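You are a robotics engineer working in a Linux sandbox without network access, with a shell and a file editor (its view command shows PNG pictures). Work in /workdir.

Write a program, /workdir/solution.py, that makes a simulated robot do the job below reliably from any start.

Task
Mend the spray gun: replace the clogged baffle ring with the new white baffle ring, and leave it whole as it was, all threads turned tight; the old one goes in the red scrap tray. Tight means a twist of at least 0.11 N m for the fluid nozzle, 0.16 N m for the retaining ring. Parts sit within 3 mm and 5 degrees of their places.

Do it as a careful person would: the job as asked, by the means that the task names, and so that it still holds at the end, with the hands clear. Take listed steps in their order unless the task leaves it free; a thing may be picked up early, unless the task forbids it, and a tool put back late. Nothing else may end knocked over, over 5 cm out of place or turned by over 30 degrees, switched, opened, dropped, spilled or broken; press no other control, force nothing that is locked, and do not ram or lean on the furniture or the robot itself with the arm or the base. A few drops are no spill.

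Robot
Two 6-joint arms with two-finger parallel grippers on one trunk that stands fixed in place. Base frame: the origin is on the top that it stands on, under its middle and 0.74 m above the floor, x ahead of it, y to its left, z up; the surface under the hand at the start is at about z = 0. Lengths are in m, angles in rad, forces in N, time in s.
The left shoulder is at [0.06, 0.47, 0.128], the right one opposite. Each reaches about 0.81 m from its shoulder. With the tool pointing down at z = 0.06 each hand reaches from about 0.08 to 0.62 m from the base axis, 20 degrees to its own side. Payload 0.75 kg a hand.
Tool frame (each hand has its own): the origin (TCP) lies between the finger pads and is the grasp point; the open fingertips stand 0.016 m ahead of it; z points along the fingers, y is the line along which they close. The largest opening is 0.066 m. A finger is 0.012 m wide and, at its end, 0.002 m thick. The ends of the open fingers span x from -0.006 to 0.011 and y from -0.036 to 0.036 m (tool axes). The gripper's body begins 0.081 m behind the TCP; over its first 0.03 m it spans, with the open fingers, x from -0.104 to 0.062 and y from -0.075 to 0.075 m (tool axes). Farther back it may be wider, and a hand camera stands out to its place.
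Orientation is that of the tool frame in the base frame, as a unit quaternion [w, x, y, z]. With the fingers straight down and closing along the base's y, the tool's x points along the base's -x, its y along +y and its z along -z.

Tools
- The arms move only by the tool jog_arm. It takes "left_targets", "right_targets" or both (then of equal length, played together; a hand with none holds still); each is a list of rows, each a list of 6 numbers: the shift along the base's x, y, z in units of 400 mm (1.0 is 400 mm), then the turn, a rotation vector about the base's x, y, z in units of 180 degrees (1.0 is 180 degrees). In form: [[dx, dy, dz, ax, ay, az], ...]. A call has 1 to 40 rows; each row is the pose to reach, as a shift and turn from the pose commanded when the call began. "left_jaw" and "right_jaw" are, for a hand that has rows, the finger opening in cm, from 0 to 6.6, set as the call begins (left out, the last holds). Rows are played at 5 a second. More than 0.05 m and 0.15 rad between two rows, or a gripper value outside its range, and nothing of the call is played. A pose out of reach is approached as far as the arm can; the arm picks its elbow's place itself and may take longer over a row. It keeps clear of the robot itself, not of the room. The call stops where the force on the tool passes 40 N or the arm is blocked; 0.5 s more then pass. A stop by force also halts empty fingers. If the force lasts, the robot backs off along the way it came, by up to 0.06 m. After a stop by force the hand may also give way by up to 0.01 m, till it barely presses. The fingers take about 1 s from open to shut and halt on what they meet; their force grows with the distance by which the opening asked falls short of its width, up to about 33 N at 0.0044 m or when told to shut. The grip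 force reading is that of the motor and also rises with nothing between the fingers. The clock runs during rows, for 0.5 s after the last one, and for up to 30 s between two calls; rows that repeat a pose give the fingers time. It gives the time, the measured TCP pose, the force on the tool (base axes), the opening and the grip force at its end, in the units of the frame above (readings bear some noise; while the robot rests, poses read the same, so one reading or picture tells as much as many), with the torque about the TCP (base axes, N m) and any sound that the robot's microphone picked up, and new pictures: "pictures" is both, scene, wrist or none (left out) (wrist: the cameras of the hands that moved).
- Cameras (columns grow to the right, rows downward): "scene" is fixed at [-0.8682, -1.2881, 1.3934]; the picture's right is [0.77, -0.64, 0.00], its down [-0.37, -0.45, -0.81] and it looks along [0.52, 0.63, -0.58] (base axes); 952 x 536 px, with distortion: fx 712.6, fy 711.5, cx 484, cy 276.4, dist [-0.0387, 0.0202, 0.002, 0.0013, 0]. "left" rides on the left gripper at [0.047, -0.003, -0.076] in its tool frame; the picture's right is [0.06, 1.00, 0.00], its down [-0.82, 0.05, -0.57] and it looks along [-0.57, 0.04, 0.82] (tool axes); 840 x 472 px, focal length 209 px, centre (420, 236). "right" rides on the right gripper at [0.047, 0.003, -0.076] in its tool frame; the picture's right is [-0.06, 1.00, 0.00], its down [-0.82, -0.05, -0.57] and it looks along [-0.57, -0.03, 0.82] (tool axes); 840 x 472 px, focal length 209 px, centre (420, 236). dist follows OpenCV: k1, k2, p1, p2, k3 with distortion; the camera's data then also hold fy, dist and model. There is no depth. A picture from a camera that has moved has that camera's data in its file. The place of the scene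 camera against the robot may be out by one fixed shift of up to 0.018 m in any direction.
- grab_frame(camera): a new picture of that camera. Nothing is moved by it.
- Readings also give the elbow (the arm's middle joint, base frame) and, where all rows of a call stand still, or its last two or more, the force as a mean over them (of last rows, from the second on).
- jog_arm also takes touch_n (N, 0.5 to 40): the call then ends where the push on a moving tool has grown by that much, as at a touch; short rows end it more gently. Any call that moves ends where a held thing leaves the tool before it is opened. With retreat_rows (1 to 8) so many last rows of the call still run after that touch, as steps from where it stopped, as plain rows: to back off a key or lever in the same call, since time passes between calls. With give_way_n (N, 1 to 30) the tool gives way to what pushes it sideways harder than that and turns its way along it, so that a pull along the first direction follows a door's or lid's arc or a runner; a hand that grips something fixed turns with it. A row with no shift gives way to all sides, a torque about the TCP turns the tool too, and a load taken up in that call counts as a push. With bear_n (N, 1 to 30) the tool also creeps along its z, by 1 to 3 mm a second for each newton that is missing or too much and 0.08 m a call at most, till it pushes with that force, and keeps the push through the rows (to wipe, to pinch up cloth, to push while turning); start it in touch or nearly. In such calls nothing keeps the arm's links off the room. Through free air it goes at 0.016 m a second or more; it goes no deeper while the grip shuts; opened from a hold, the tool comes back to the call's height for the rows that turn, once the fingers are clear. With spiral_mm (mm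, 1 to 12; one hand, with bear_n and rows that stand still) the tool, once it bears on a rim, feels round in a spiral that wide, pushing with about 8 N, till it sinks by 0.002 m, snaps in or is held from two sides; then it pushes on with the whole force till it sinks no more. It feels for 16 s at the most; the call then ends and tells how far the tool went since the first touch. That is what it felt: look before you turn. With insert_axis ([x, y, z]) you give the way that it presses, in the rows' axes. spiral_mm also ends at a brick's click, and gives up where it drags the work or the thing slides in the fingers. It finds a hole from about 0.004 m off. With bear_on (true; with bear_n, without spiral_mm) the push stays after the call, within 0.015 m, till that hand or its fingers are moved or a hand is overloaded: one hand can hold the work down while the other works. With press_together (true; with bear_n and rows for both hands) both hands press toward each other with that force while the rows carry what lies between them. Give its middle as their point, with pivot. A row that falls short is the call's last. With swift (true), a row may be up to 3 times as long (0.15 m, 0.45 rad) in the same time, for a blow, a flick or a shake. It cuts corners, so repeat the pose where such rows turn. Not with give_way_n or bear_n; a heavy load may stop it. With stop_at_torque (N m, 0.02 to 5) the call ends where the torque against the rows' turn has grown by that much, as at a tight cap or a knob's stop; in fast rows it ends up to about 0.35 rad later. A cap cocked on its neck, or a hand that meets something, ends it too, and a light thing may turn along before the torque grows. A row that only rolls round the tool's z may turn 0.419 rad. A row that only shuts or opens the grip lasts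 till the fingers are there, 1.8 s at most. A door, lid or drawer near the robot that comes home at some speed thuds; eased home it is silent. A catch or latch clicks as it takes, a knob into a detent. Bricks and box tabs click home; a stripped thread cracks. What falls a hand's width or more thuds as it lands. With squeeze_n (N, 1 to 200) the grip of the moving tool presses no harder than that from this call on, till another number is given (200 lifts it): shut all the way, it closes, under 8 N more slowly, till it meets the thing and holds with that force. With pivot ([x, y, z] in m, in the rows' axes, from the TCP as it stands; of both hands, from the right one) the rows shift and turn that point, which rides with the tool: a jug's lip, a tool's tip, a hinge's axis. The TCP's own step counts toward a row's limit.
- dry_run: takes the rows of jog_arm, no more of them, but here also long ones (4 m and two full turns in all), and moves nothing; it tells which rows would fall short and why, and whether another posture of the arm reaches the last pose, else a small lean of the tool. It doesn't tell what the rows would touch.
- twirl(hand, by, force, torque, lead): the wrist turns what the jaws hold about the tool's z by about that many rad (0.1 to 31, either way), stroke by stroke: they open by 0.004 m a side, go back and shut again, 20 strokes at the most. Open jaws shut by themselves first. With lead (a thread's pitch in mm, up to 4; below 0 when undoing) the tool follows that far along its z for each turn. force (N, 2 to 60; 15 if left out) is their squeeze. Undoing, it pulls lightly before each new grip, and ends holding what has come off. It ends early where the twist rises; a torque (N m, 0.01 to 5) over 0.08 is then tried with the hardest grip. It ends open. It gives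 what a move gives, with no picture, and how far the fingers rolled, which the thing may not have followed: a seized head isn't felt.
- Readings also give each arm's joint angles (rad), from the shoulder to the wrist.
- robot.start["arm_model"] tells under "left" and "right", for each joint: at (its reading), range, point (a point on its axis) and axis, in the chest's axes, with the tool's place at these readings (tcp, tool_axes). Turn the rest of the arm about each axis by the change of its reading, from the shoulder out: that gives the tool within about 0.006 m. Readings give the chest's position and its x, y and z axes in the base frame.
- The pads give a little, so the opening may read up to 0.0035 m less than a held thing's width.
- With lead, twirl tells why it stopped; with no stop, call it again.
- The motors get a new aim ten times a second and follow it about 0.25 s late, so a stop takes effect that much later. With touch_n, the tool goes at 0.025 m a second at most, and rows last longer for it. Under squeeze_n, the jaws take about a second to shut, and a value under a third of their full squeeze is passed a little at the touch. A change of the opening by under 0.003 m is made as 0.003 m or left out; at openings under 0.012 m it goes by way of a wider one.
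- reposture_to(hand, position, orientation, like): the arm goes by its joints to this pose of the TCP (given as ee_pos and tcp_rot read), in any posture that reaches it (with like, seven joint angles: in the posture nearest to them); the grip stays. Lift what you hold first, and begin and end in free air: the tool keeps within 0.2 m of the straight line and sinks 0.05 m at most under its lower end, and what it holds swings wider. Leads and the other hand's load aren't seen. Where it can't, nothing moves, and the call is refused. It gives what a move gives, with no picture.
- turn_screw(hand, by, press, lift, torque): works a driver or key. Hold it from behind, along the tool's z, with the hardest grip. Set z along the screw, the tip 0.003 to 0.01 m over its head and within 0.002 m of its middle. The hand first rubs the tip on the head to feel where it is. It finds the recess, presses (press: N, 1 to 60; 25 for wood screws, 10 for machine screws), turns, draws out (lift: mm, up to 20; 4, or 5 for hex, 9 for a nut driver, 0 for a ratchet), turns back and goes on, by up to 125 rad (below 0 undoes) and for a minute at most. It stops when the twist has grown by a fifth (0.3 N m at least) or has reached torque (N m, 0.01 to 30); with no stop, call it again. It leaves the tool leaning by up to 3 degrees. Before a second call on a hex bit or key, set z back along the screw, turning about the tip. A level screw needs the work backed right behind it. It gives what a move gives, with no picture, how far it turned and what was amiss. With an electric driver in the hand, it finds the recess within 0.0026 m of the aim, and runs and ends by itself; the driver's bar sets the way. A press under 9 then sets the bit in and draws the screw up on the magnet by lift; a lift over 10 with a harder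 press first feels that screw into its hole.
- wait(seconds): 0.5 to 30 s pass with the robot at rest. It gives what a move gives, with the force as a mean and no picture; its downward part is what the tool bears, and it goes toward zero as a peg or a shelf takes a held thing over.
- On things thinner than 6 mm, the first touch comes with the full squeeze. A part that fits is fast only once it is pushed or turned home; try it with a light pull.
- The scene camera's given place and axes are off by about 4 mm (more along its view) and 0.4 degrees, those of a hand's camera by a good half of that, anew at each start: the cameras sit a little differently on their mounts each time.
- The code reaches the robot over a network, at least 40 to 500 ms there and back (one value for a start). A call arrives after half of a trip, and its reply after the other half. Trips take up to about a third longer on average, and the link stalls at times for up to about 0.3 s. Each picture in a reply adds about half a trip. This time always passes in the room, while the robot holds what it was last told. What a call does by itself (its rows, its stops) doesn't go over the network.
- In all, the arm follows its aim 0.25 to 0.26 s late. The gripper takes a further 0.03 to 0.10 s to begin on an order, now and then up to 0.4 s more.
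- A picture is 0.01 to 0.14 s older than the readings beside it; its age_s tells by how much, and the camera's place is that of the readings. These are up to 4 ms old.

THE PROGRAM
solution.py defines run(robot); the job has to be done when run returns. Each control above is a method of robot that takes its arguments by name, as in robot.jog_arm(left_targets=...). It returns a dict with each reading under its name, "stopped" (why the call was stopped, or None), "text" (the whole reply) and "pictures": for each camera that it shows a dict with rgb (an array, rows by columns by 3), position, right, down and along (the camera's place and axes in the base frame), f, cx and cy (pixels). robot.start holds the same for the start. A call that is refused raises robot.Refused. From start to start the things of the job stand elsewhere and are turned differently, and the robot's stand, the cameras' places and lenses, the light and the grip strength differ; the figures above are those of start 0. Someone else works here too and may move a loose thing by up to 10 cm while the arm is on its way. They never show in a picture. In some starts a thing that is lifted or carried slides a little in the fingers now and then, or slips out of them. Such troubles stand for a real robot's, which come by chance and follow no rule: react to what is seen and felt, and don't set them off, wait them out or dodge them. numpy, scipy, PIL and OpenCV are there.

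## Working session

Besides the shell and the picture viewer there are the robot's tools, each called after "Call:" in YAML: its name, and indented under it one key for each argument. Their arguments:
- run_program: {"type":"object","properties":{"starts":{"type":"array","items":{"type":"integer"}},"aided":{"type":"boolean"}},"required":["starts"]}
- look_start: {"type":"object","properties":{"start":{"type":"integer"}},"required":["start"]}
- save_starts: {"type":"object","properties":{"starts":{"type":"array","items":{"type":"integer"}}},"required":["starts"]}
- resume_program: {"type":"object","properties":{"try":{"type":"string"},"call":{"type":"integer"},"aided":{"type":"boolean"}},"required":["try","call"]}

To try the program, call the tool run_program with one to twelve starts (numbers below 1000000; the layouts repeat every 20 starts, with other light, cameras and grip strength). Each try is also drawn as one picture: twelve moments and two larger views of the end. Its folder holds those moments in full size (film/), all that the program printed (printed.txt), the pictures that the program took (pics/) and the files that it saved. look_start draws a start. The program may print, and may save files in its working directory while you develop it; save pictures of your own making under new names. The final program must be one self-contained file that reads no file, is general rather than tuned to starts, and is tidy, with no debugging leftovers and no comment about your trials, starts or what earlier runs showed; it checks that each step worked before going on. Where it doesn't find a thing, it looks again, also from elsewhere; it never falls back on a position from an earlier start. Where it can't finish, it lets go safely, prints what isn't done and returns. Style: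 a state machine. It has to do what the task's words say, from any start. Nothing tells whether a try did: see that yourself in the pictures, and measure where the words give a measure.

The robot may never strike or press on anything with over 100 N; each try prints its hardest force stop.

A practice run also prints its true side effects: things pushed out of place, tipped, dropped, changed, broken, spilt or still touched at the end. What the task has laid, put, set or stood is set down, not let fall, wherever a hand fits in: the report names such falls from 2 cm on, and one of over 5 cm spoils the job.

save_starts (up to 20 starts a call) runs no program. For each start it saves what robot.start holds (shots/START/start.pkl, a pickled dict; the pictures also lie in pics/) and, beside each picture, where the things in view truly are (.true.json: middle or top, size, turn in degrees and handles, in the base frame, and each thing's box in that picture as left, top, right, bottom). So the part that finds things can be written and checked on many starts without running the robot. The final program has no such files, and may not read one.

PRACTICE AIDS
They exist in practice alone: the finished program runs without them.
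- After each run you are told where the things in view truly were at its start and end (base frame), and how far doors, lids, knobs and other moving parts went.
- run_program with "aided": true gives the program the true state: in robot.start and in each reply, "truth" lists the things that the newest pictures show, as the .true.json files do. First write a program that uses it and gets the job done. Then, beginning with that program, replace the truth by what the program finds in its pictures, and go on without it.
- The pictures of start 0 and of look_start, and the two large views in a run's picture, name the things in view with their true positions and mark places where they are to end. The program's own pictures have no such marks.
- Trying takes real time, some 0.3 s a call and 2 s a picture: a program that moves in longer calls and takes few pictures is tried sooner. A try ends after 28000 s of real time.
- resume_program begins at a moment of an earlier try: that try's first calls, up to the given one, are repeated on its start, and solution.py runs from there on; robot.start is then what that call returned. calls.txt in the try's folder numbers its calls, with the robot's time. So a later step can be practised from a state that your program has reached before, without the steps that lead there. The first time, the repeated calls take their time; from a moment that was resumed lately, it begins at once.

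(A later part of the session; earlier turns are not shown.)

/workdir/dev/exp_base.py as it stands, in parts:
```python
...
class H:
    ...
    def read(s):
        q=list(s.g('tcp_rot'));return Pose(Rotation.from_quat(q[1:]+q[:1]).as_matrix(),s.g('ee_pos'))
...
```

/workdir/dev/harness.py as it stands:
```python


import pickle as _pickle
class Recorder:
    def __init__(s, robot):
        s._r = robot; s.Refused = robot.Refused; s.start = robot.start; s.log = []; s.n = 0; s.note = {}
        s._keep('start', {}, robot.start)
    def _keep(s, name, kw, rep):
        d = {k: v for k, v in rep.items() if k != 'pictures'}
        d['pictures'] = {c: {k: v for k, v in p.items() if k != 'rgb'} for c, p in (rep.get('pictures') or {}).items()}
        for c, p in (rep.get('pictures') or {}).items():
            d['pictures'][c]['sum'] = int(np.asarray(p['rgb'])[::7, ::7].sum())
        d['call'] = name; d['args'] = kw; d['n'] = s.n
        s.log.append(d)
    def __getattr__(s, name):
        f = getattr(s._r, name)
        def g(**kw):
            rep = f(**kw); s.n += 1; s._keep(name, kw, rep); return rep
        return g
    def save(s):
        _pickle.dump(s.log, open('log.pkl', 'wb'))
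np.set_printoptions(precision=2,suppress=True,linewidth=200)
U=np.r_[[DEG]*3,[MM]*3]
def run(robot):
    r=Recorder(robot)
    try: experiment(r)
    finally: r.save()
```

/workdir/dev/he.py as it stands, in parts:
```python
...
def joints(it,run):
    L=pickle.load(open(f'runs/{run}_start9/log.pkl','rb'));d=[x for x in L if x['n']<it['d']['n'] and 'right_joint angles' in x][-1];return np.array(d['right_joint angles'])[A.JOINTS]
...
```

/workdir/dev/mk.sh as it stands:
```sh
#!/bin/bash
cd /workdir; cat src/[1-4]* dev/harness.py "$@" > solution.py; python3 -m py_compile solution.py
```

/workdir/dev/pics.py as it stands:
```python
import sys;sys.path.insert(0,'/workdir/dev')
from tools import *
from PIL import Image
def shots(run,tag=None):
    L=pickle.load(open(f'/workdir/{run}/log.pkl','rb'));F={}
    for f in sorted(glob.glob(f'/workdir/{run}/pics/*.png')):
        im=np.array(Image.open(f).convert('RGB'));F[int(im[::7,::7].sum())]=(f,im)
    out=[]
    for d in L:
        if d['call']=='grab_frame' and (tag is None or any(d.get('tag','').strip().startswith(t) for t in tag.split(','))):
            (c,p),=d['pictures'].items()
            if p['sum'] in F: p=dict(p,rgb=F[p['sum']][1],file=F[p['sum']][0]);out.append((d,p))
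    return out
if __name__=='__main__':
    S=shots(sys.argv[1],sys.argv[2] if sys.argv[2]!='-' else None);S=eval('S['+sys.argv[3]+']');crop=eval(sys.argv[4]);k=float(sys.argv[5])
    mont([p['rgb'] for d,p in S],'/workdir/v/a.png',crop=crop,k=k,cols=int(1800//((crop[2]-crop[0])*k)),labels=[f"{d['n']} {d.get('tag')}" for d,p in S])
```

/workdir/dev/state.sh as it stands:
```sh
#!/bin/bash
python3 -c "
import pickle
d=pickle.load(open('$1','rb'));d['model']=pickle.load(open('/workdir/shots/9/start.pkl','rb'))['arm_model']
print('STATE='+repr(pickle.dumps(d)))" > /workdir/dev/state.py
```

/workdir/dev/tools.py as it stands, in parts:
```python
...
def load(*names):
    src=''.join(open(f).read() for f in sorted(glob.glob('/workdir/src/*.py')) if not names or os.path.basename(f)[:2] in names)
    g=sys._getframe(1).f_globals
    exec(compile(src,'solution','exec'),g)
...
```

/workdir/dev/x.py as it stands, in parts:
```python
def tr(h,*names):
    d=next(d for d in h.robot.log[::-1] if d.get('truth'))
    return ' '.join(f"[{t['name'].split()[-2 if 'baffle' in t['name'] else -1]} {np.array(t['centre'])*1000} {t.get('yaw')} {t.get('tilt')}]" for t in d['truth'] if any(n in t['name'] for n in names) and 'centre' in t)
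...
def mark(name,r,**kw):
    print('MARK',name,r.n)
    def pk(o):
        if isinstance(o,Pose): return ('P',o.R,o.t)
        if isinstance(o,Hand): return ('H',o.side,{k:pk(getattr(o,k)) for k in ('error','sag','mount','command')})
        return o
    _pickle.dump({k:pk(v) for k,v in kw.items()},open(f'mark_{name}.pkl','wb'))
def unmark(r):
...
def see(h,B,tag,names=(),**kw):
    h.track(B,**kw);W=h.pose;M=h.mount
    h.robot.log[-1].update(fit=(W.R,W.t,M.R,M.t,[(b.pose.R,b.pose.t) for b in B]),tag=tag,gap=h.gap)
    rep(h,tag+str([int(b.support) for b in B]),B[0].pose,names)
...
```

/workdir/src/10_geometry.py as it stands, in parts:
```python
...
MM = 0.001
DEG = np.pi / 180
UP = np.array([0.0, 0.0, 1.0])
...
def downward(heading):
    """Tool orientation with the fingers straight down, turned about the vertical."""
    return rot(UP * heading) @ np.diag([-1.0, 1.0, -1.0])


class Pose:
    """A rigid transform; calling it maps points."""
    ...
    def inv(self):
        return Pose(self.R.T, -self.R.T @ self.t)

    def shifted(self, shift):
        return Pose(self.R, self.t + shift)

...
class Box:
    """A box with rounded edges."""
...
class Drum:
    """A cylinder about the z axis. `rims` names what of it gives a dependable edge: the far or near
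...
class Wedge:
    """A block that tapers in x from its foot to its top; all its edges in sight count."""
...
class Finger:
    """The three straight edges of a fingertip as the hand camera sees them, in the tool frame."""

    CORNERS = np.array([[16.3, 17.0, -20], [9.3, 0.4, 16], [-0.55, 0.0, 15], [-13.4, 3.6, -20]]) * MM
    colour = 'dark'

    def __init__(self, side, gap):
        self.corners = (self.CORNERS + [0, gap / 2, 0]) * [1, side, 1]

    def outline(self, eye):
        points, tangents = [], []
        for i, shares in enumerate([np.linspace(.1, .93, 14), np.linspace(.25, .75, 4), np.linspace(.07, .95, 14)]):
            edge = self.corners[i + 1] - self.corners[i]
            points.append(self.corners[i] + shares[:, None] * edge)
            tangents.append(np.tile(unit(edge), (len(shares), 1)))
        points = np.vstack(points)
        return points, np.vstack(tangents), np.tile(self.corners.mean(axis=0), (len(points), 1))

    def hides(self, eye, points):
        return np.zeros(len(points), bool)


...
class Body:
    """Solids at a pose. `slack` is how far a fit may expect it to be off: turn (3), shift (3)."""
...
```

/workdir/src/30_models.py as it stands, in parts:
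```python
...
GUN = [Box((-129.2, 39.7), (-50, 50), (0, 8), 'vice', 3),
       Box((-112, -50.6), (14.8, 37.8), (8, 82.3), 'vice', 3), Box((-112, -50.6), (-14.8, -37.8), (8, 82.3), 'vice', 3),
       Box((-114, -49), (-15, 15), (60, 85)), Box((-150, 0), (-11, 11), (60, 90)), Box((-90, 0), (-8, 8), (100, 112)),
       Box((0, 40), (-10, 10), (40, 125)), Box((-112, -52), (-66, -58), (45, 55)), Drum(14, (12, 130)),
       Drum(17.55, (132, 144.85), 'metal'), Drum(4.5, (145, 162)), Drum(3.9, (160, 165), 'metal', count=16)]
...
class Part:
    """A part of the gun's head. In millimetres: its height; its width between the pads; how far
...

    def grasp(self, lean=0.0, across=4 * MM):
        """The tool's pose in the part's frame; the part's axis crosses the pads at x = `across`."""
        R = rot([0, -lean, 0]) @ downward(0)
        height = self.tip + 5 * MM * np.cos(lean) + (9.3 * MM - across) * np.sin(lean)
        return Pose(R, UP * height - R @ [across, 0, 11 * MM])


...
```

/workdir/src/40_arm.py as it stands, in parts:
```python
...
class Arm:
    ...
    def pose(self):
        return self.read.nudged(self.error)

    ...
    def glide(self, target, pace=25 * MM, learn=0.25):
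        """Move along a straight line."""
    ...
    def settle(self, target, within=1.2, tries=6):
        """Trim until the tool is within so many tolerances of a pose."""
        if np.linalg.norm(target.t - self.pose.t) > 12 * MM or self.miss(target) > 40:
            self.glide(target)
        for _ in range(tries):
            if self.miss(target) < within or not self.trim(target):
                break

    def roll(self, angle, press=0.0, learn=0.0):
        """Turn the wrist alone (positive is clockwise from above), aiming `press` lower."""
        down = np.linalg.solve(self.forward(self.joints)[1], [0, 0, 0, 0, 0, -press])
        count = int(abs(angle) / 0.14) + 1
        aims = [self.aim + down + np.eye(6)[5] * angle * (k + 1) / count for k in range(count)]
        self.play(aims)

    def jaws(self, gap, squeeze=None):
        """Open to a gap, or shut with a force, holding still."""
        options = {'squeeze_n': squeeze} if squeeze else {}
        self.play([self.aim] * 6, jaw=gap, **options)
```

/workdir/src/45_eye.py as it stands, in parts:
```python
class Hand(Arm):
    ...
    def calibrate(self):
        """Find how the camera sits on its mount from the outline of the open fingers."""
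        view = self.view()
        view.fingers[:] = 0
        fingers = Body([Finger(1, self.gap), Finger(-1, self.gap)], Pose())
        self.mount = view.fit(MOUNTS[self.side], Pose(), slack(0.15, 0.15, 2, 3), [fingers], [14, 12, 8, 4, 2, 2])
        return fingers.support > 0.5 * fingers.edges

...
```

View /workdir/start0/pics/000_scene.png

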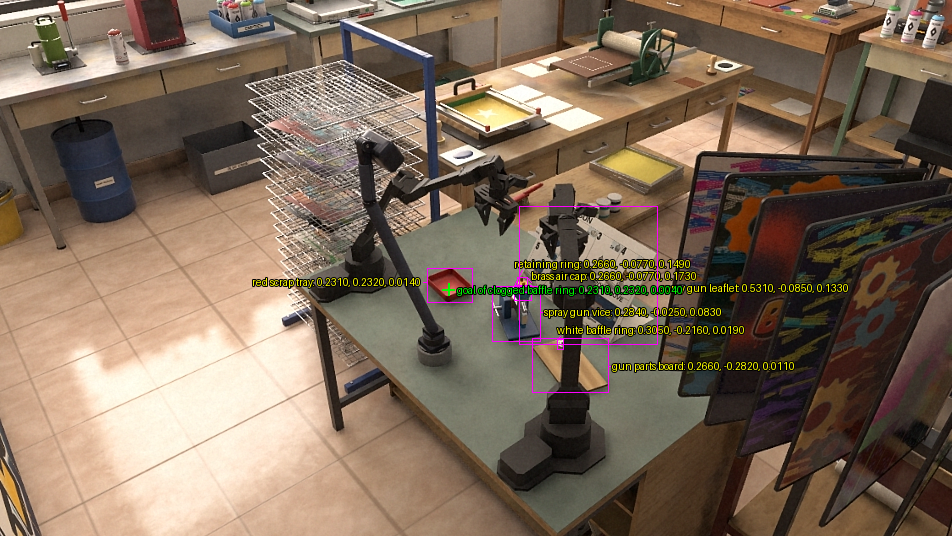

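View /workdir/start0/pics/000_right.png

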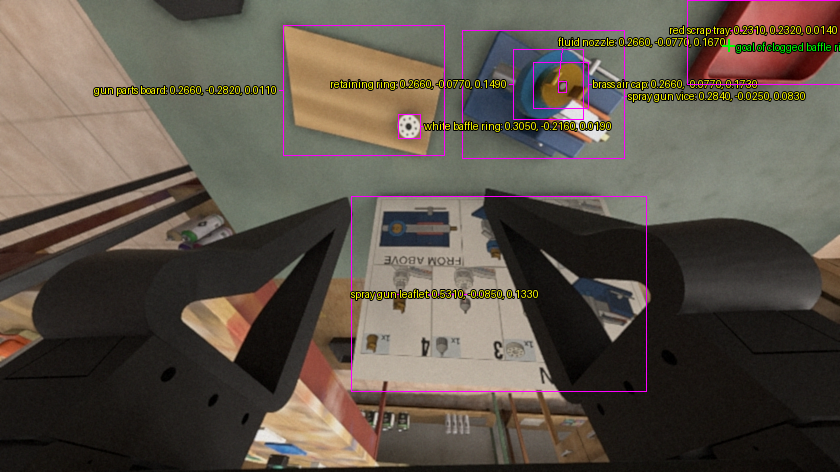

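```bash
cd /workdir && cat dev/ba2.py dev/ba6.py; python3 -c "
import pickle
P,C=pickle.load(open('dev/ba8.pkl','rb'));print({k:round(float(v),2) for k,v in P.items()})"
```

```text
import sys;sys.path.insert(0,'/workdir/dev')
from pics import *
load('10','20','30')
from scipy.spatial import cKDTree
def allpts(bodies,cam):
    return np.vstack([b.pose(s.outline(b.pose.inv()(cam.t))[0]) for b in bodies for s in b.solids if s.colour])
def bundle(items,P,free,model,sched,sig={},verbose=True):
    # items: dict(view,cam,kind); model(P,item)->bodies
    P0=dict(P)
    for reach,fr in sched:
        fr=list(free) if fr else [];nf=len(fr);S=np.zeros((nf,nf));sg=np.zeros(nf);keep=[];tot=[]
        for it in items:
            v,cam=it['view'],it['cam'];B=model(P,it);o=v.outlines(cam,B)
            X=np.vstack([x[2] for x in o]);n=np.vstack([x[4] for x in o]);e=[v.find_edges(x[3],x[4],x[1],reach) for x in o]
            r=np.concatenate([x[0] for x in e]);w=np.concatenate([x[1] for x in e])
            A=allpts(B,cam);ix=cKDTree(A).query(X)[1]
            f=lambda c,X:(v.project(c.inv()(X))*n).sum(1);f0=f(cam,X)
            Jp=np.zeros((len(X),nf))
            for i,k in enumerate(fr):
                if k[0] in 'EM': continue
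                A2=allpts(model({**P,k:P[k]+1e-4},it),cam)
                if len(A2)==len(A): Jp[:,i]=(f(cam,A2[ix])-f0)/1e-4
            Jc=np.array([(f(cam.nudged(d*1e-6),X)-f0)/1e-6 for d in np.eye(6)]).T
            ww=w/(max(.4,reach/4)**2+r**2)
            pr=1/np.array(it.get('prior',[.05]*3+[.01]*3))**2;it.setdefault('cam0',cam)
            c0=it['camf'](P) if 'camf' in it else it['cam0'];Mi=it['M'].inv()
            tw=lambda c,c0:(c@Mi).twist_from(c0@Mi);e0=tw(cam,c0)
            Kp=np.array([(tw(cam,it['camf']({**P,k:P[k]+1e-3}))-e0)/1e-3 if 'camf' in it and k[0] in 'EM' else np.zeros(6) for k in fr]).reshape(nf,6).T
            Kc=np.array([(tw(cam.nudged(d*1e-6),c0)-e0)/1e-6 for d in np.eye(6)]).T
            tot.append(r[w>.5]);it['e0']=e0
            Jp=np.vstack([Jp,Kp]);Jc=np.vstack([Jc,Kc]);r=np.r_[r,-e0];ww=np.r_[ww,pr]
            Hc=Jc.T@(Jc*ww[:,None]);gc=Jc.T@(ww*r);Hx=Jp.T@(Jc*ww[:,None]);Hi=np.linalg.inv(Hc)
            S+=Jp.T@(Jp*ww[:,None])-Hx@Hi@Hx.T;sg+=Jp.T@(ww*r)-Hx@Hi@gc;keep.append((Hi,gc,Hx))
        for i,k in enumerate(fr): s=sig.get(k,3.);S[i,i]+=1/s**2;sg[i]-=(P[k]-P0[k])/s**2
        d=np.linalg.solve(S,sg) if nf else np.zeros(0)
        for i,k in enumerate(fr):P[k]+=d[i]
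        for it,(Hi,gc,Hx) in zip(items,keep): it['cam']=it['cam'].nudged(Hi@(gc-Hx.T@d))
        r=np.concatenate(tot);print(reach,len(r),'mad %.3f'%(1.48*np.median(abs(r))),end='; ',flush=True)
    if nf:
        sd=np.sqrt(np.diag(np.linalg.inv(S)));print();print(', '.join(f'{k}={P[k]:.2f}±{sd[i]:.2f}' for i,k in enumerate(fr)))
def gunitems(run,tags,kind,sl=slice(None)):
    out=[]
    for d,p in shots(run,tags)[sl]:
        v=View(p);W=Pose(*d['fit'][:2]);M=Pose(*d['fit'][2:4]);v.mask_fingers(M,d['gap']);G=Pose(*d['fit'][4][0])
        out.append(dict(view=v,cam=G.inv()@W@M,kind=kind,M=M,d=d,G=G))
    return out
def show(items,P,model,crop=(240,0,600,280),k=2,cols=3,kk=.85):
    mont([draw(it['view'],it['cam'],model(P,it),crop=crop,k=k) for it in items],'/workdir/v/a.png',cols=cols,k=kk)
from ba2 import *
P,C=pickle.load(open('dev/ba3.pkl','rb'))
P.update(nr2=17.6,hr=5.2,ch=3.3,h0=7.5,h1=13.1,h2=10.3,h3=13.2,hy=3.9,hz=191,cyaw=0,rb=14.3,fr=16,fz=153.6,fz1=156,br2=16,rr2=22.4,sr2=9.5,pr=3,pz=10,ay=0)
def model(P,it):
    p=type('p',(),P);k=it['kind']
    V=[Box((p.px0,p.px1),(-p.py,p.py),(p.pz0,p.pz),'vice',p.pr)]
    for s in (1,-1): V+=[Box((p.jx0,p.jx1),(s*p.jy0,s*p.jy1),(8,p.jz),'vice',p.jr),Box((-114,-49),(s*11,s*15),(60,85))]
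    V+=[Box((-135,0),(-11,11),(60,90)),Box((-90,0),(-8,8),(100,112)),Box((0,40),(-10,10),(40,125)),Box((-112,-52),(-66,-58),(45,55)),Drum(14,(12,130))]
    neck=[Drum(p.nr,(132,p.nz),'metal','far'),Drum(p.nr2,(140,p.nz),'metal','near')];post=[Drum(p.tr,(150,p.tz),'metal',count=16),Drum(4.5,(146,162))];baf=[Drum(p.br,(146,p.bz),'metal','far'),Drum(p.br2,(146,p.bz),'metal','near')]
    cap=lambda:[Drum(p.cr,(162,p.cz),'brass','far'),Drum(p.ch,(178,p.cz),'metal','bore',16)]+[Wedge((s*p.h0,s*p.h1),(s*p.h2,s*p.h3),(-p.hy,p.hy),(p.cz,p.hz)) for s in (1,-1)]
    H={'bare':lambda:neck+post,'post':lambda:neck+post+baf+[Drum(p.hr,(150,p.bz),'metal','bore',20)],'noz':lambda:neck+baf+[Drum(p.sr,(154,p.sz),'metal','far',32),Drum(p.sr2,(154,p.sz),'metal','near',32),Drum(p.ir,(166,p.iz),'metal',count=12),Drum(6,(166,171))],
       'cap':lambda:neck+cap()+[Drum(p.fr,(p.fz,156),'brass','bottom'),Drum(16,(146,153))],
       'ring':lambda:[Drum(p.rr,(137,p.rz),'ring','far'),Drum(p.rr2,(137,p.rz),'ring','near'),Drum(p.rb,(160,p.rz),'ring','bore')]+cap()}[k]()
    return [Body(V,Pose()),Body(H,Pose.upright(0,0,0,p.cyaw*DEG*(k=='cap')))]
if __name__=='__main__':
    I=gunitems('runs/017_start9','bare','bare')+gunitems('runs/017_start9','post','post')+gunitems('runs/015_start9','noz','noz')+gunitems('runs/014_start9','cap','cap',slice(0,24,2))+gunitems('runs/013_start9','first,210,158,180,start0','ring')
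    for it,c in zip(I,C): it['cam']=Pose(*c)
    I=I[8:16]+I[24:32]+I[40:]
    free='px0 px1 pz jx0 jx1 jy0 jy1 jz nr nr2 nz tr br br2 bz hr cr cz ch h0 h1 h2 h3 hy hz cyaw sr sr2 sz ir rr rr2 rb fr fz'.split()
    bundle(I,P,free,model,[(3,1),(3,1),(2,1),(2,1)],sig=dict(iz=.5,rz=.5,bz=.5,fz=.5))
    pickle.dump((P,[(it['cam'].R,it['cam'].t) for it in I]),open('dev/ba6.pkl','wb'))
    show([I[i] for i in [0,4,8,12,16,20,32,33,34,35,39,40]],P,model,crop=(350,130,490,270),k=4,cols=4,kk=.8)
{'px0': -128.25, 'px1': 40.14, 'py': 50.09, 'pz': 9.53, 'pz0': 0.0, 'pr': 3.0, 'jx0': -114.16, 'jx1': -51.13, 'jy0': 15.36, 'jy1': 38.43, 'jz': 82.67, 'jr': 3.1, 'ox0': -113.72, 'ox1': -49.97, 'oy0': 11.0, 'oy1': 14.72, 'oz': 84.86, 'nr': 18.2, 'nz': 144.59, 'tr': 4.04, 'tz': 165.1, 'br': 16.47, 'bz': 153.36, 'cr': 13.65, 'cz': 180.53, 'sr': 9.77, 'sz': 166.63, 'ir': 1.97, 'iz': 181.25, 'rr': 23.39, 'rz': 161.0, 'ax': 0.0, 'ay': 0.0, 'hr': 5.04, 'fr': 16.17, 'fz': 153.39, 'nr2': 18.15, 'ch': 3.3, 'h0': 7.27, 'h1': 13.09, 'h2': 10.48, 'h3': 12.9, 'hy': 3.78, 'hz': 191.17, 'cyaw': 2.7, 'rb': 14.17, 'fz1': 156.0, 'br2': 16.46, 'rr2': 23.36, 'sr2': 9.83, 'E0': -0.7, 'E1': -1.08, 'E2': 2.06, 'E3': 0.23, 'E4': 2.06, 'E5': -4.05, 'M0': -0.17, 'M1': 0.32, 'M2': 0.0, 'M3': -1.75, 'M4': -0.29, 'M5': 0.0}
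```

```bash
cd /workdir && python3 - <<'E'
import re
p='src/10_geometry.py';s=open(p).read()
s=s.replace("[[16.3, 17.0, -20], [9.3, 0.4, 16], [-0.55, 0.0, 15], [-13.4, 3.6, -20]]","[[14.9, 17.0, -20], [8.05, 0.4, 16.2], [-1.8, 0.0, 15.3], [-14.8, 3.6, -19.7]]")
open(p,'w').write(s)
p='src/30_models.py';s=open(p).read()
a=s.index('GUN = ');b=s.index('BOARD = ')
s=s[:a]+'''GUN = [Box((-128.3, 40.1), (-50, 50), (0, 9.5), 'vice', 3),
       Box((-114.2, -51.1), (15.4, 38.4), (8, 82.7), 'vice', 3.1),
       Box((-114.2, -51.1), (-15.4, -38.4), (8, 82.7), 'vice', 3.1),
       Box((-114, -49), (-15, 15), (60, 85)), Box((-150, 0), (-11, 11), (60, 90)), Box((-90, 0), (-8, 8), (100, 112)),
       Box((0, 40), (-10, 10), (40, 125)), Box((-112, -52), (-66, -58), (45, 55)), Drum(14, (12, 130)),
       Drum(18.2, (132, 144.6), 'metal'), Drum(4.5, (145, 162)), Drum(4.04, (160, 165.1), 'metal', count=16)]
'''+s[b:]
s=s.replace("(9.3 * MM - across)","(8.1 * MM - across)").replace("across=4 * MM","across=3.2 * MM")
a=s.index('RING = ')
s=s[:a]+'''BAFFLE = [Drum(16.5, (0, 8.4), 'metal'), Drum(5.04, (7, 8.4), 'metal', 'bore', 20)]
RING = Part('retaining ring', 'ring', [Drum(23.4, (0, 24), 'ring'), Drum(14.17, (23, 24), 'ring', 'bore')],
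            24, 45.3, 5, 137, 142, 180, 82)
CAP = Part('air cap', 'brass',
           [Drum(16.2, (0, 2.5), 'brass', 'bottom'), Drum(13.65, (2, 27.1), 'brass', 'far'),
            Drum(3.3, (26, 27.1), 'metal', 'bore', 16), Wedge((7.3, 13.1), (10.5, 12.9), (-3.8, 3.8), (27.1, 37.8)),
            Wedge((-7.3, -13.1), (-10.5, -12.9), (-3.8, 3.8), (27.1, 37.8))],
           27.1, 27.5, 10, 153.4, 153.4, 181, 33)
NOZZLE = Part('fluid nozzle', 'steel',
              [Drum(9.8, (0, 13.2), 'metal', 'far near bottom', 32), Drum(6, (13, 18)),
               Drum(1.97, (20, 27.8), 'metal', count=16)], 20, 18.5, 3, 153.4, 159, 165, -20)
OLD_BAFFLE = Part('clogged baffle ring', 'green', BAFFLE, 8.4, 31.9, 2, 145, 145, 165)
NEW_BAFFLE = Part('white baffle ring', 'white', BAFFLE, 8.4, 31.9, 2, 145, 145, 165)
'''
open(p,'w').write(s)
E
cat > dev/e16.py <<'E'
def experiment(r):
    s=unmark(r);h=s['h'];G=s['G'];P=s['P'];gun=Body(GUN,G)
    baf=Body(NEW_BAFFLE.solids,G.shifted(UP*.145));N=['nozzle']
    noz=Body(NOZZLE.solids,G.shifted(UP*.1543));B=[gun,baf,noz]
    h.glide(h.pose.shifted(UP*.06));h.jaws(.066);print('cal',h.calibrate(),h.mount.t/MM);h.jaws(.032)
    at=lambda z:Pose(downward(h.pose.yaw),G([0,0,z*MM]))
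    see(h,B,'q');h.glide(at(190));see(h,B,'q')
    for q in (2.6,1.3,0,-1.3,-2.6):
        h.roll(q-h.joints[5]);see(h,B,'r');p=G.inv()@h.pose;print('   ',p.t/MM,p.R[:2,2]/DEG,h.error/U,(G.inv()(h.pose([0,0,.02])))/MM)
    h.settle(at(172.5));see(h,B,'start',N);h.settle(at(172.5));see(h,B,'start',N);print((G.inv()@h.pose).t/MM)
    mark('noz4',r,h=h,L=s['L'],G=G,P=P,eb=s['eb'])
    h.jaws(0,30);out=[]
    for k in range(26):
        h.roll(.2 if k<14 else .05);out.append(f'{(h.aim[5]-h.joints[5])*1000:.0f}/{h.torque[2]*100:.0f}')
    print(' '.join(out));see(h,B,'end',N+['vice','white'])
E
dev/state.sh runs/020_start9/mark_noz3.pkl; dev/mk.sh dev/x.py dev/state.py dev/e16.py; tail -12 runs/020_start9/printed.txt | cut -c1-400
```

```text
  File "solution.py", line 689, in run
    try: experiment(r)
         ~~~~~~~~~~^^^
  File "solution.py", line 767, in experiment
    h.roll(.4,.002 if k==0 else 0);out.append(f'{(h.aim[5]-h.joints[5])*1000:.0f}/{h.torque[2]*100:.0f}')
    ~~~~~~^^^^^^^^^^^^^^^^^^^^^^^^
  File "solution.py", line 610, in roll
    self.play(aims)
    ~~~~~~~~~^^^^^^
  File "solution.py", line 555, in play
    raise Trouble(f'the {self.side} arm was stopped: {reply["stopped"]}')
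<run_path>.Trouble: the right arm was stopped: stopped in row 3 (right hand): the held thing left the tool; the commanded pose is now the measured one
```

Call:
resume_program:
  try: "020_start9"
  call: 653
  aided: true

```text
start 9: the program ran to its end; ended at 1023 s after 53 calls; force stops 0; side effects: sg nozzle is still touched; picture: runs/021_start9/film.png
truly, at the start (base frame, m): spray gun vice middle [0.196, 0.033, 0.083], turned -83.0 degrees; white baffle ring middle [0.27, -0.223, 0.019], turned -99.0 degrees; brass air cap middle [0.21, -0.021, 0.173], turned -83.0 degrees; fluid nozzle middle [0.21, -0.021, 0.167], turned -83.0 degrees; retaining ring middle [0.21, -0.021, 0.149], turned -83.0 degrees; red scrap tray inside top [0.232, 0.271, 0.004], turned -106.0 degrees; spray gun leaflet middle [0.496, -0.059, 0.133], turned -97.0 degrees; gun parts board middle [0.238, -0.293, 0.011], turned -99.0 degrees; red scrap tray middle [0.232, 0.271, 0.014], turned -106.0 degrees
truly, at the end (base frame, m): spray gun vice middle [0.198, 0.032, 0.083], turned -82.0 degrees; white baffle ring middle [0.213, -0.021, 0.15], turned -57.0 degrees; brass air cap middle [0.236, -0.309, 0.027], turned -6.0 degrees; fluid nozzle middle [0.213, -0.021, 0.168], turned 15.0 degrees; retaining ring middle [0.229, -0.361, 0.02], turned 42.0 degrees; clogged baffle ring middle [0.216, -0.215, 0.013], turned 0.0 degrees; red scrap tray inside top [0.232, 0.271, 0.004], turned -106.0 degrees; spray gun leaflet middle [0.496, -0.059, 0.133], turned -97.0 degrees; gun parts board middle [0.239, -0.293, 0.011], turned -99.0 degrees; red scrap tray middle [0.232, 0.271, 0.014], turned -106.0 degrees
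cal True [ 47.25   5.17 -78.36]
q[65, 37, 38] 6  gap 32.0 F [ -4. -12.  -8.] 
q[61, 22, 49] 8  gap 32.0 F [ 4. 11.  3.] 
r[60, 22, 48] 10  gap 32.0 F [3. 7. 2.] 
    [ -0.93   0.52 189.96] [0.35 0.08] [-0.25 -1.28  0.57 -3.44  2.02 -3.64] [ -0.81   0.54 169.96]
r[79, 26, 49] 12  gap 32.0 F [-1. -4. -2.] 
    [  0.41   0.83 190.47] [ 0.53 -0.44] [-0.46 -0.89  0.7  -3.3   1.58 -4.22] [  0.59   0.68 170.47]
r[75, 23, 48] 14  gap 32.0 F [-1.  0. -2.] 
    [ -0.75   1.32 190.71] [ 0.38 -0.3 ] [-0.82 -0.87  0.58 -3.59  1.06 -3.97] [ -0.62   1.21 170.71]
r[73, 16, 45] 16  gap 32.0 F [ 4. 10.  2.] 
    [ -1.15   1.17 190.29] [0.65 0.02] [-1.04 -1.28  0.67 -3.75  1.39 -4.39] [ -0.92   1.18 170.3 ]
r[80, 20, 47] 18  gap 32.0 F [3. 7. 2.] 
    [ -0.79   0.71 190.44] [ 0.38 -0.01] [-0.49 -1.41  0.64 -3.43  1.77 -3.36] [ -0.66   0.7  170.44]
start[79, 3, 49] 23  gap 32.0 F [ 1.  2. -1.] [nozzle [213. -21. 168.] -150.0 0]
start[79, 6, 46] 25  gap 32.0 F [-1. -1. -3.] [nozzle [213. -21. 168.] -150.0 0]
[  0.    -0.31 170.93]
MARK noz4 25
7/4 5/1 11/3 9/5 11/0 5/2 10/2 6/0 9/6 8/5 4/0 5/7 6/3 9/3 6/6 9/6 10/1 10/4 7/5 8/-1 9/2 9/0 10/3 2/4 9/6 8/8
end[66, 7, 35] 53  gap 18.2 F [1. 2. 1.] [vice [198.  32.  83.] -82.0 0] [baffle [213. -21. 150.] -57.0 0] [nozzle [213. -21. 168.] 15.0 0]
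```

```bash
cd /workdir && cat > dev/e17.py <<'E'
def experiment(r):
    s=unmark(r);h=s['h'];G=s['G'];P=s['P'];gun=Body(GUN,G)
    baf=Body(NEW_BAFFLE.solids,G.shifted(UP*.145));N=['nozzle']
    noz=Body(NOZZLE.solids,G.shifted(UP*.1543));B=[gun,baf,noz]
    h.jaws(0,30);h.roll(3.5)
    for k in range(22):
        try: h.roll(.04)
        except Trouble as e: print(e)
        d=r.log[-1]
        r.grab_frame(camera='right')
        print(k,f'q {h.joints[5]/DEG:.1f} lag {(h.aim[5]-h.joints[5])*1000:.0f} T',h.torque,'gap %.1f'%(h.gap/MM),tr(h,'nozzle','vice'),d.get('sound'))
    print(d['text'])
E
dev/state.sh runs/021_start9/mark_noz4.pkl; dev/mk.sh dev/x.py dev/state.py dev/e17.py
```

```text
(no output)
```

Call:
resume_program:
  try: "021_start9"
  call: 678
  aided: true

```text
start 9: the program ran to its end; ended at 1025 s after 47 calls; force stops 0; side effects: sg nozzle is still touched; picture: runs/022_start9/film.png
truly, at the start (base frame, m): spray gun vice middle [0.196, 0.033, 0.083], turned -83.0 degrees; white baffle ring middle [0.27, -0.223, 0.019], turned -99.0 degrees; brass air cap middle [0.21, -0.021, 0.173], turned -83.0 degrees; fluid nozzle middle [0.21, -0.021, 0.167], turned -83.0 degrees; retaining ring middle [0.21, -0.021, 0.149], turned -83.0 degrees; red scrap tray inside top [0.232, 0.271, 0.004], turned -106.0 degrees; spray gun leaflet middle [0.496, -0.059, 0.133], turned -97.0 degrees; gun parts board middle [0.238, -0.293, 0.011], turned -99.0 degrees; red scrap tray middle [0.232, 0.271, 0.014], turned -106.0 degrees
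truly, at the end (base frame, m): spray gun vice middle [0.198, 0.032, 0.083], turned -82.0 degrees; white baffle ring middle [0.213, -0.021, 0.149], turned -58.0 degrees; brass air cap middle [0.236, -0.309, 0.027], turned -6.0 degrees; fluid nozzle middle [0.213, -0.021, 0.167], turned -11.0 degrees; retaining ring middle [0.229, -0.361, 0.02], turned 42.0 degrees; clogged baffle ring middle [0.216, -0.215, 0.013], turned 0.0 degrees; red scrap tray inside top [0.232, 0.271, 0.004], turned -106.0 degrees; spray gun leaflet middle [0.496, -0.059, 0.133], turned -97.0 degrees; gun parts board middle [0.239, -0.293, 0.011], turned -99.0 degrees; red scrap tray middle [0.232, 0.271, 0.014], turned -106.0 degrees
0 0] [nozzle [213. -21. 167.] -7.0 0] None
8 q 70.0 lag 35 T [-0.04 -0.11  0.31] gap 18.2 [vice [198.  32.  83.] -82.0 0] [nozzle [213. -21. 167.] -9.0 0] None
9 q 72.5 lag 32 T [0.25 0.03 0.27] gap 18.2 [vice [198.  32.  83.] -82.0 0] [nozzle [213. -21. 167.] -10.0 0] None
10 q 74.6 lag 35 T [ 0.14 -0.14  0.31] gap 18.4 [vice [198.  32.  83.] -82.0 0] [nozzle [213. -21. 167.] -10.0 0] None
11 q 77.2 lag 30 T [-0.17  0.2   0.26] gap 18.4 [vice [198.  32.  83.] -82.0 0] [nozzle [213. -21. 167.] -10.0 0] None
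12 q 79.6 lag 28 T [ 0.04 -0.08  0.24] gap 18.4 [vice [198.  32.  83.] -82.0 0] [nozzle [213. -21. 167.] -10.0 0] None
13 q 81.6 lag 33 T [-0.12 -0.06  0.23] gap 18.5 [vice [198.  32.  83.] -82.0 0] [nozzle [213. -21. 167.] -10.0 0] None
14 q 84.1 lag 29 T [-0.17  0.21  0.24] gap 18.5 [vice [198.  32.  83.] -82.0 0] [nozzle [213. -21. 167.] -11.0 0] None
15 q 86.7 lag 24 T [-0.22 -0.06  0.21] gap 18.4 [vice [198.  32.  83.] -82.0 0] [nozzle [213. -21. 167.] -11.0 0] None
16 q 89.6 lag 13 T [-0.14  0.18  0.15] gap 18.2 [vice [198.  32.  83.] -82.0 0] [nozzle [213. -21. 167.] -11.0 0] None
17 q 91.8 lag 15 T [-0.2  -0.01  0.13] gap 18.0 [vice [198.  32.  83.] -82.0 0] [nozzle [213. -21. 167.] -11.0 0] None
18 q 93.6 lag 23 T [-0.12  0.02  0.16] gap 18.0 [vice [198.  32.  83.] -82.0 0] [nozzle [213. -21. 167.] -11.0 0] None
19 q 95.7 lag 27 T [ 0.16 -0.06  0.2 ] gap 18.0 [vice [198.  32.  83.] -82.0 0] [nozzle [213. -21. 167.] -11.0 0] None
20 q 98.3 lag 21 T [-0.15  0.07  0.26] gap 18.0 [vice [198.  32.  83.] -82.0 0] [nozzle [213. -21. 167.] -11.0 0] None
21 q 100.1 lag 30 T [-0.08  0.04  0.27] gap 18.0 [vice [198.  32.  83.] -82.0 0] [nozzle [213. -21. 167.] -11.0 0] None
time: 1025.2
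left_ee_pos: [0.2498, 0.4199, 0.2972]
left_tcp_rot: [-0.005, 0.002, 1.0, 0.002]
left_wrist_force: [0.4, -0.1, -0.7]
left_wrist_torque: [0.02, 0.01, -0.01]
left_finger_gap: 0.0661
left_grasp_force: 0.1
left_joint angles: [0.258, -0.499, 0.0, 1.81, 0.0, 1.841, 0.253]
left_elbow: [-0.0281, 0.493, 0.4199]
right_ee_pos: [0.2106, -0.0211, 0.1742]
right_tcp_rot: [-0.013, 0.255, 0.967, 0.0]
right_wrist_force: [-0.3, 0.6, 0.4]
right_wrist_torque: [-0.08, 0.04, 0.27]
right_finger_gap: 0.018
right_grasp_force: 31.1
right_joint angles: [1.236, 0.408, 0.0, 1.182, 0.028, 1.553, 1.747]
right_elbow: [0.1169, -0.3059, 0.3801]
right joints allow a turn about the tool's z of: [1.222, -4.712]
chest position: [-0.0, -0.0, 0.1281]
chest axes: [[1.0, 0.0, 0.0], [0.0, 1.0, 0.0], [0.0, 0.0, 1.0]]
```

```bash
cd /workdir && head -9 runs/022_start9/printed.txt | cut -c1-200
```

```text
0 q 52.9 lag 14 T [ 0.15 -0.19  0.04] gap 18.2 [vice [198.  32.  83.] -82.0 0] [nozzle [213. -21. 168.] 7.0 0] None
1 q 55.4 lag 10 T [ 0.37 -0.06  0.04] gap 18.2 [vice [198.  32.  83.] -82.0 0] [nozzle [213. -21. 168.] 5.0 0] None
2 q 57.4 lag 15 T [ 0.42 -0.04  0.08] gap 18.2 [vice [198.  32.  83.] -82.0 0] [nozzle [213. -21. 167.] 3.0 0] None
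3 q 59.9 lag 12 T [0.39 0.03 0.13] gap 18.2 [vice [198.  32.  83.] -82.0 0] [nozzle [213. -21. 167.] 0.0 0] None
4 q 61.7 lag 20 T [0.38 0.04 0.11] gap 18.2 [vice [198.  32.  83.] -82.0 0] [nozzle [213. -21. 167.] -1.0 0] None
5 q 63.9 lag 22 T [ 0.44 -0.02  0.17] gap 18.2 [vice [198.  32.  83.] -82.0 0] [nozzle [213. -21. 167.] -4.0 0] None
6 q 65.8 lag 29 T [0.41 0.03 0.22] gap 18.2 [vice [198.  32.  83.] -82.0 0] [nozzle [213. -21. 167.] -5.0 0] None
7 q 67.8 lag 34 T [ 0.04 -0.16  0.27] gap 18.2 [vice [198.  32.  83.] -82.0 0] [nozzle [213. -21. 167.] -7.0 0] None
8 q 70.0 lag 35 T [-0.04 -0.11  0.31] gap 18.2 [vice [198.  32.  83.] -82.0 0] [nozzle [213. -21. 167.] -9.0 0] None
```

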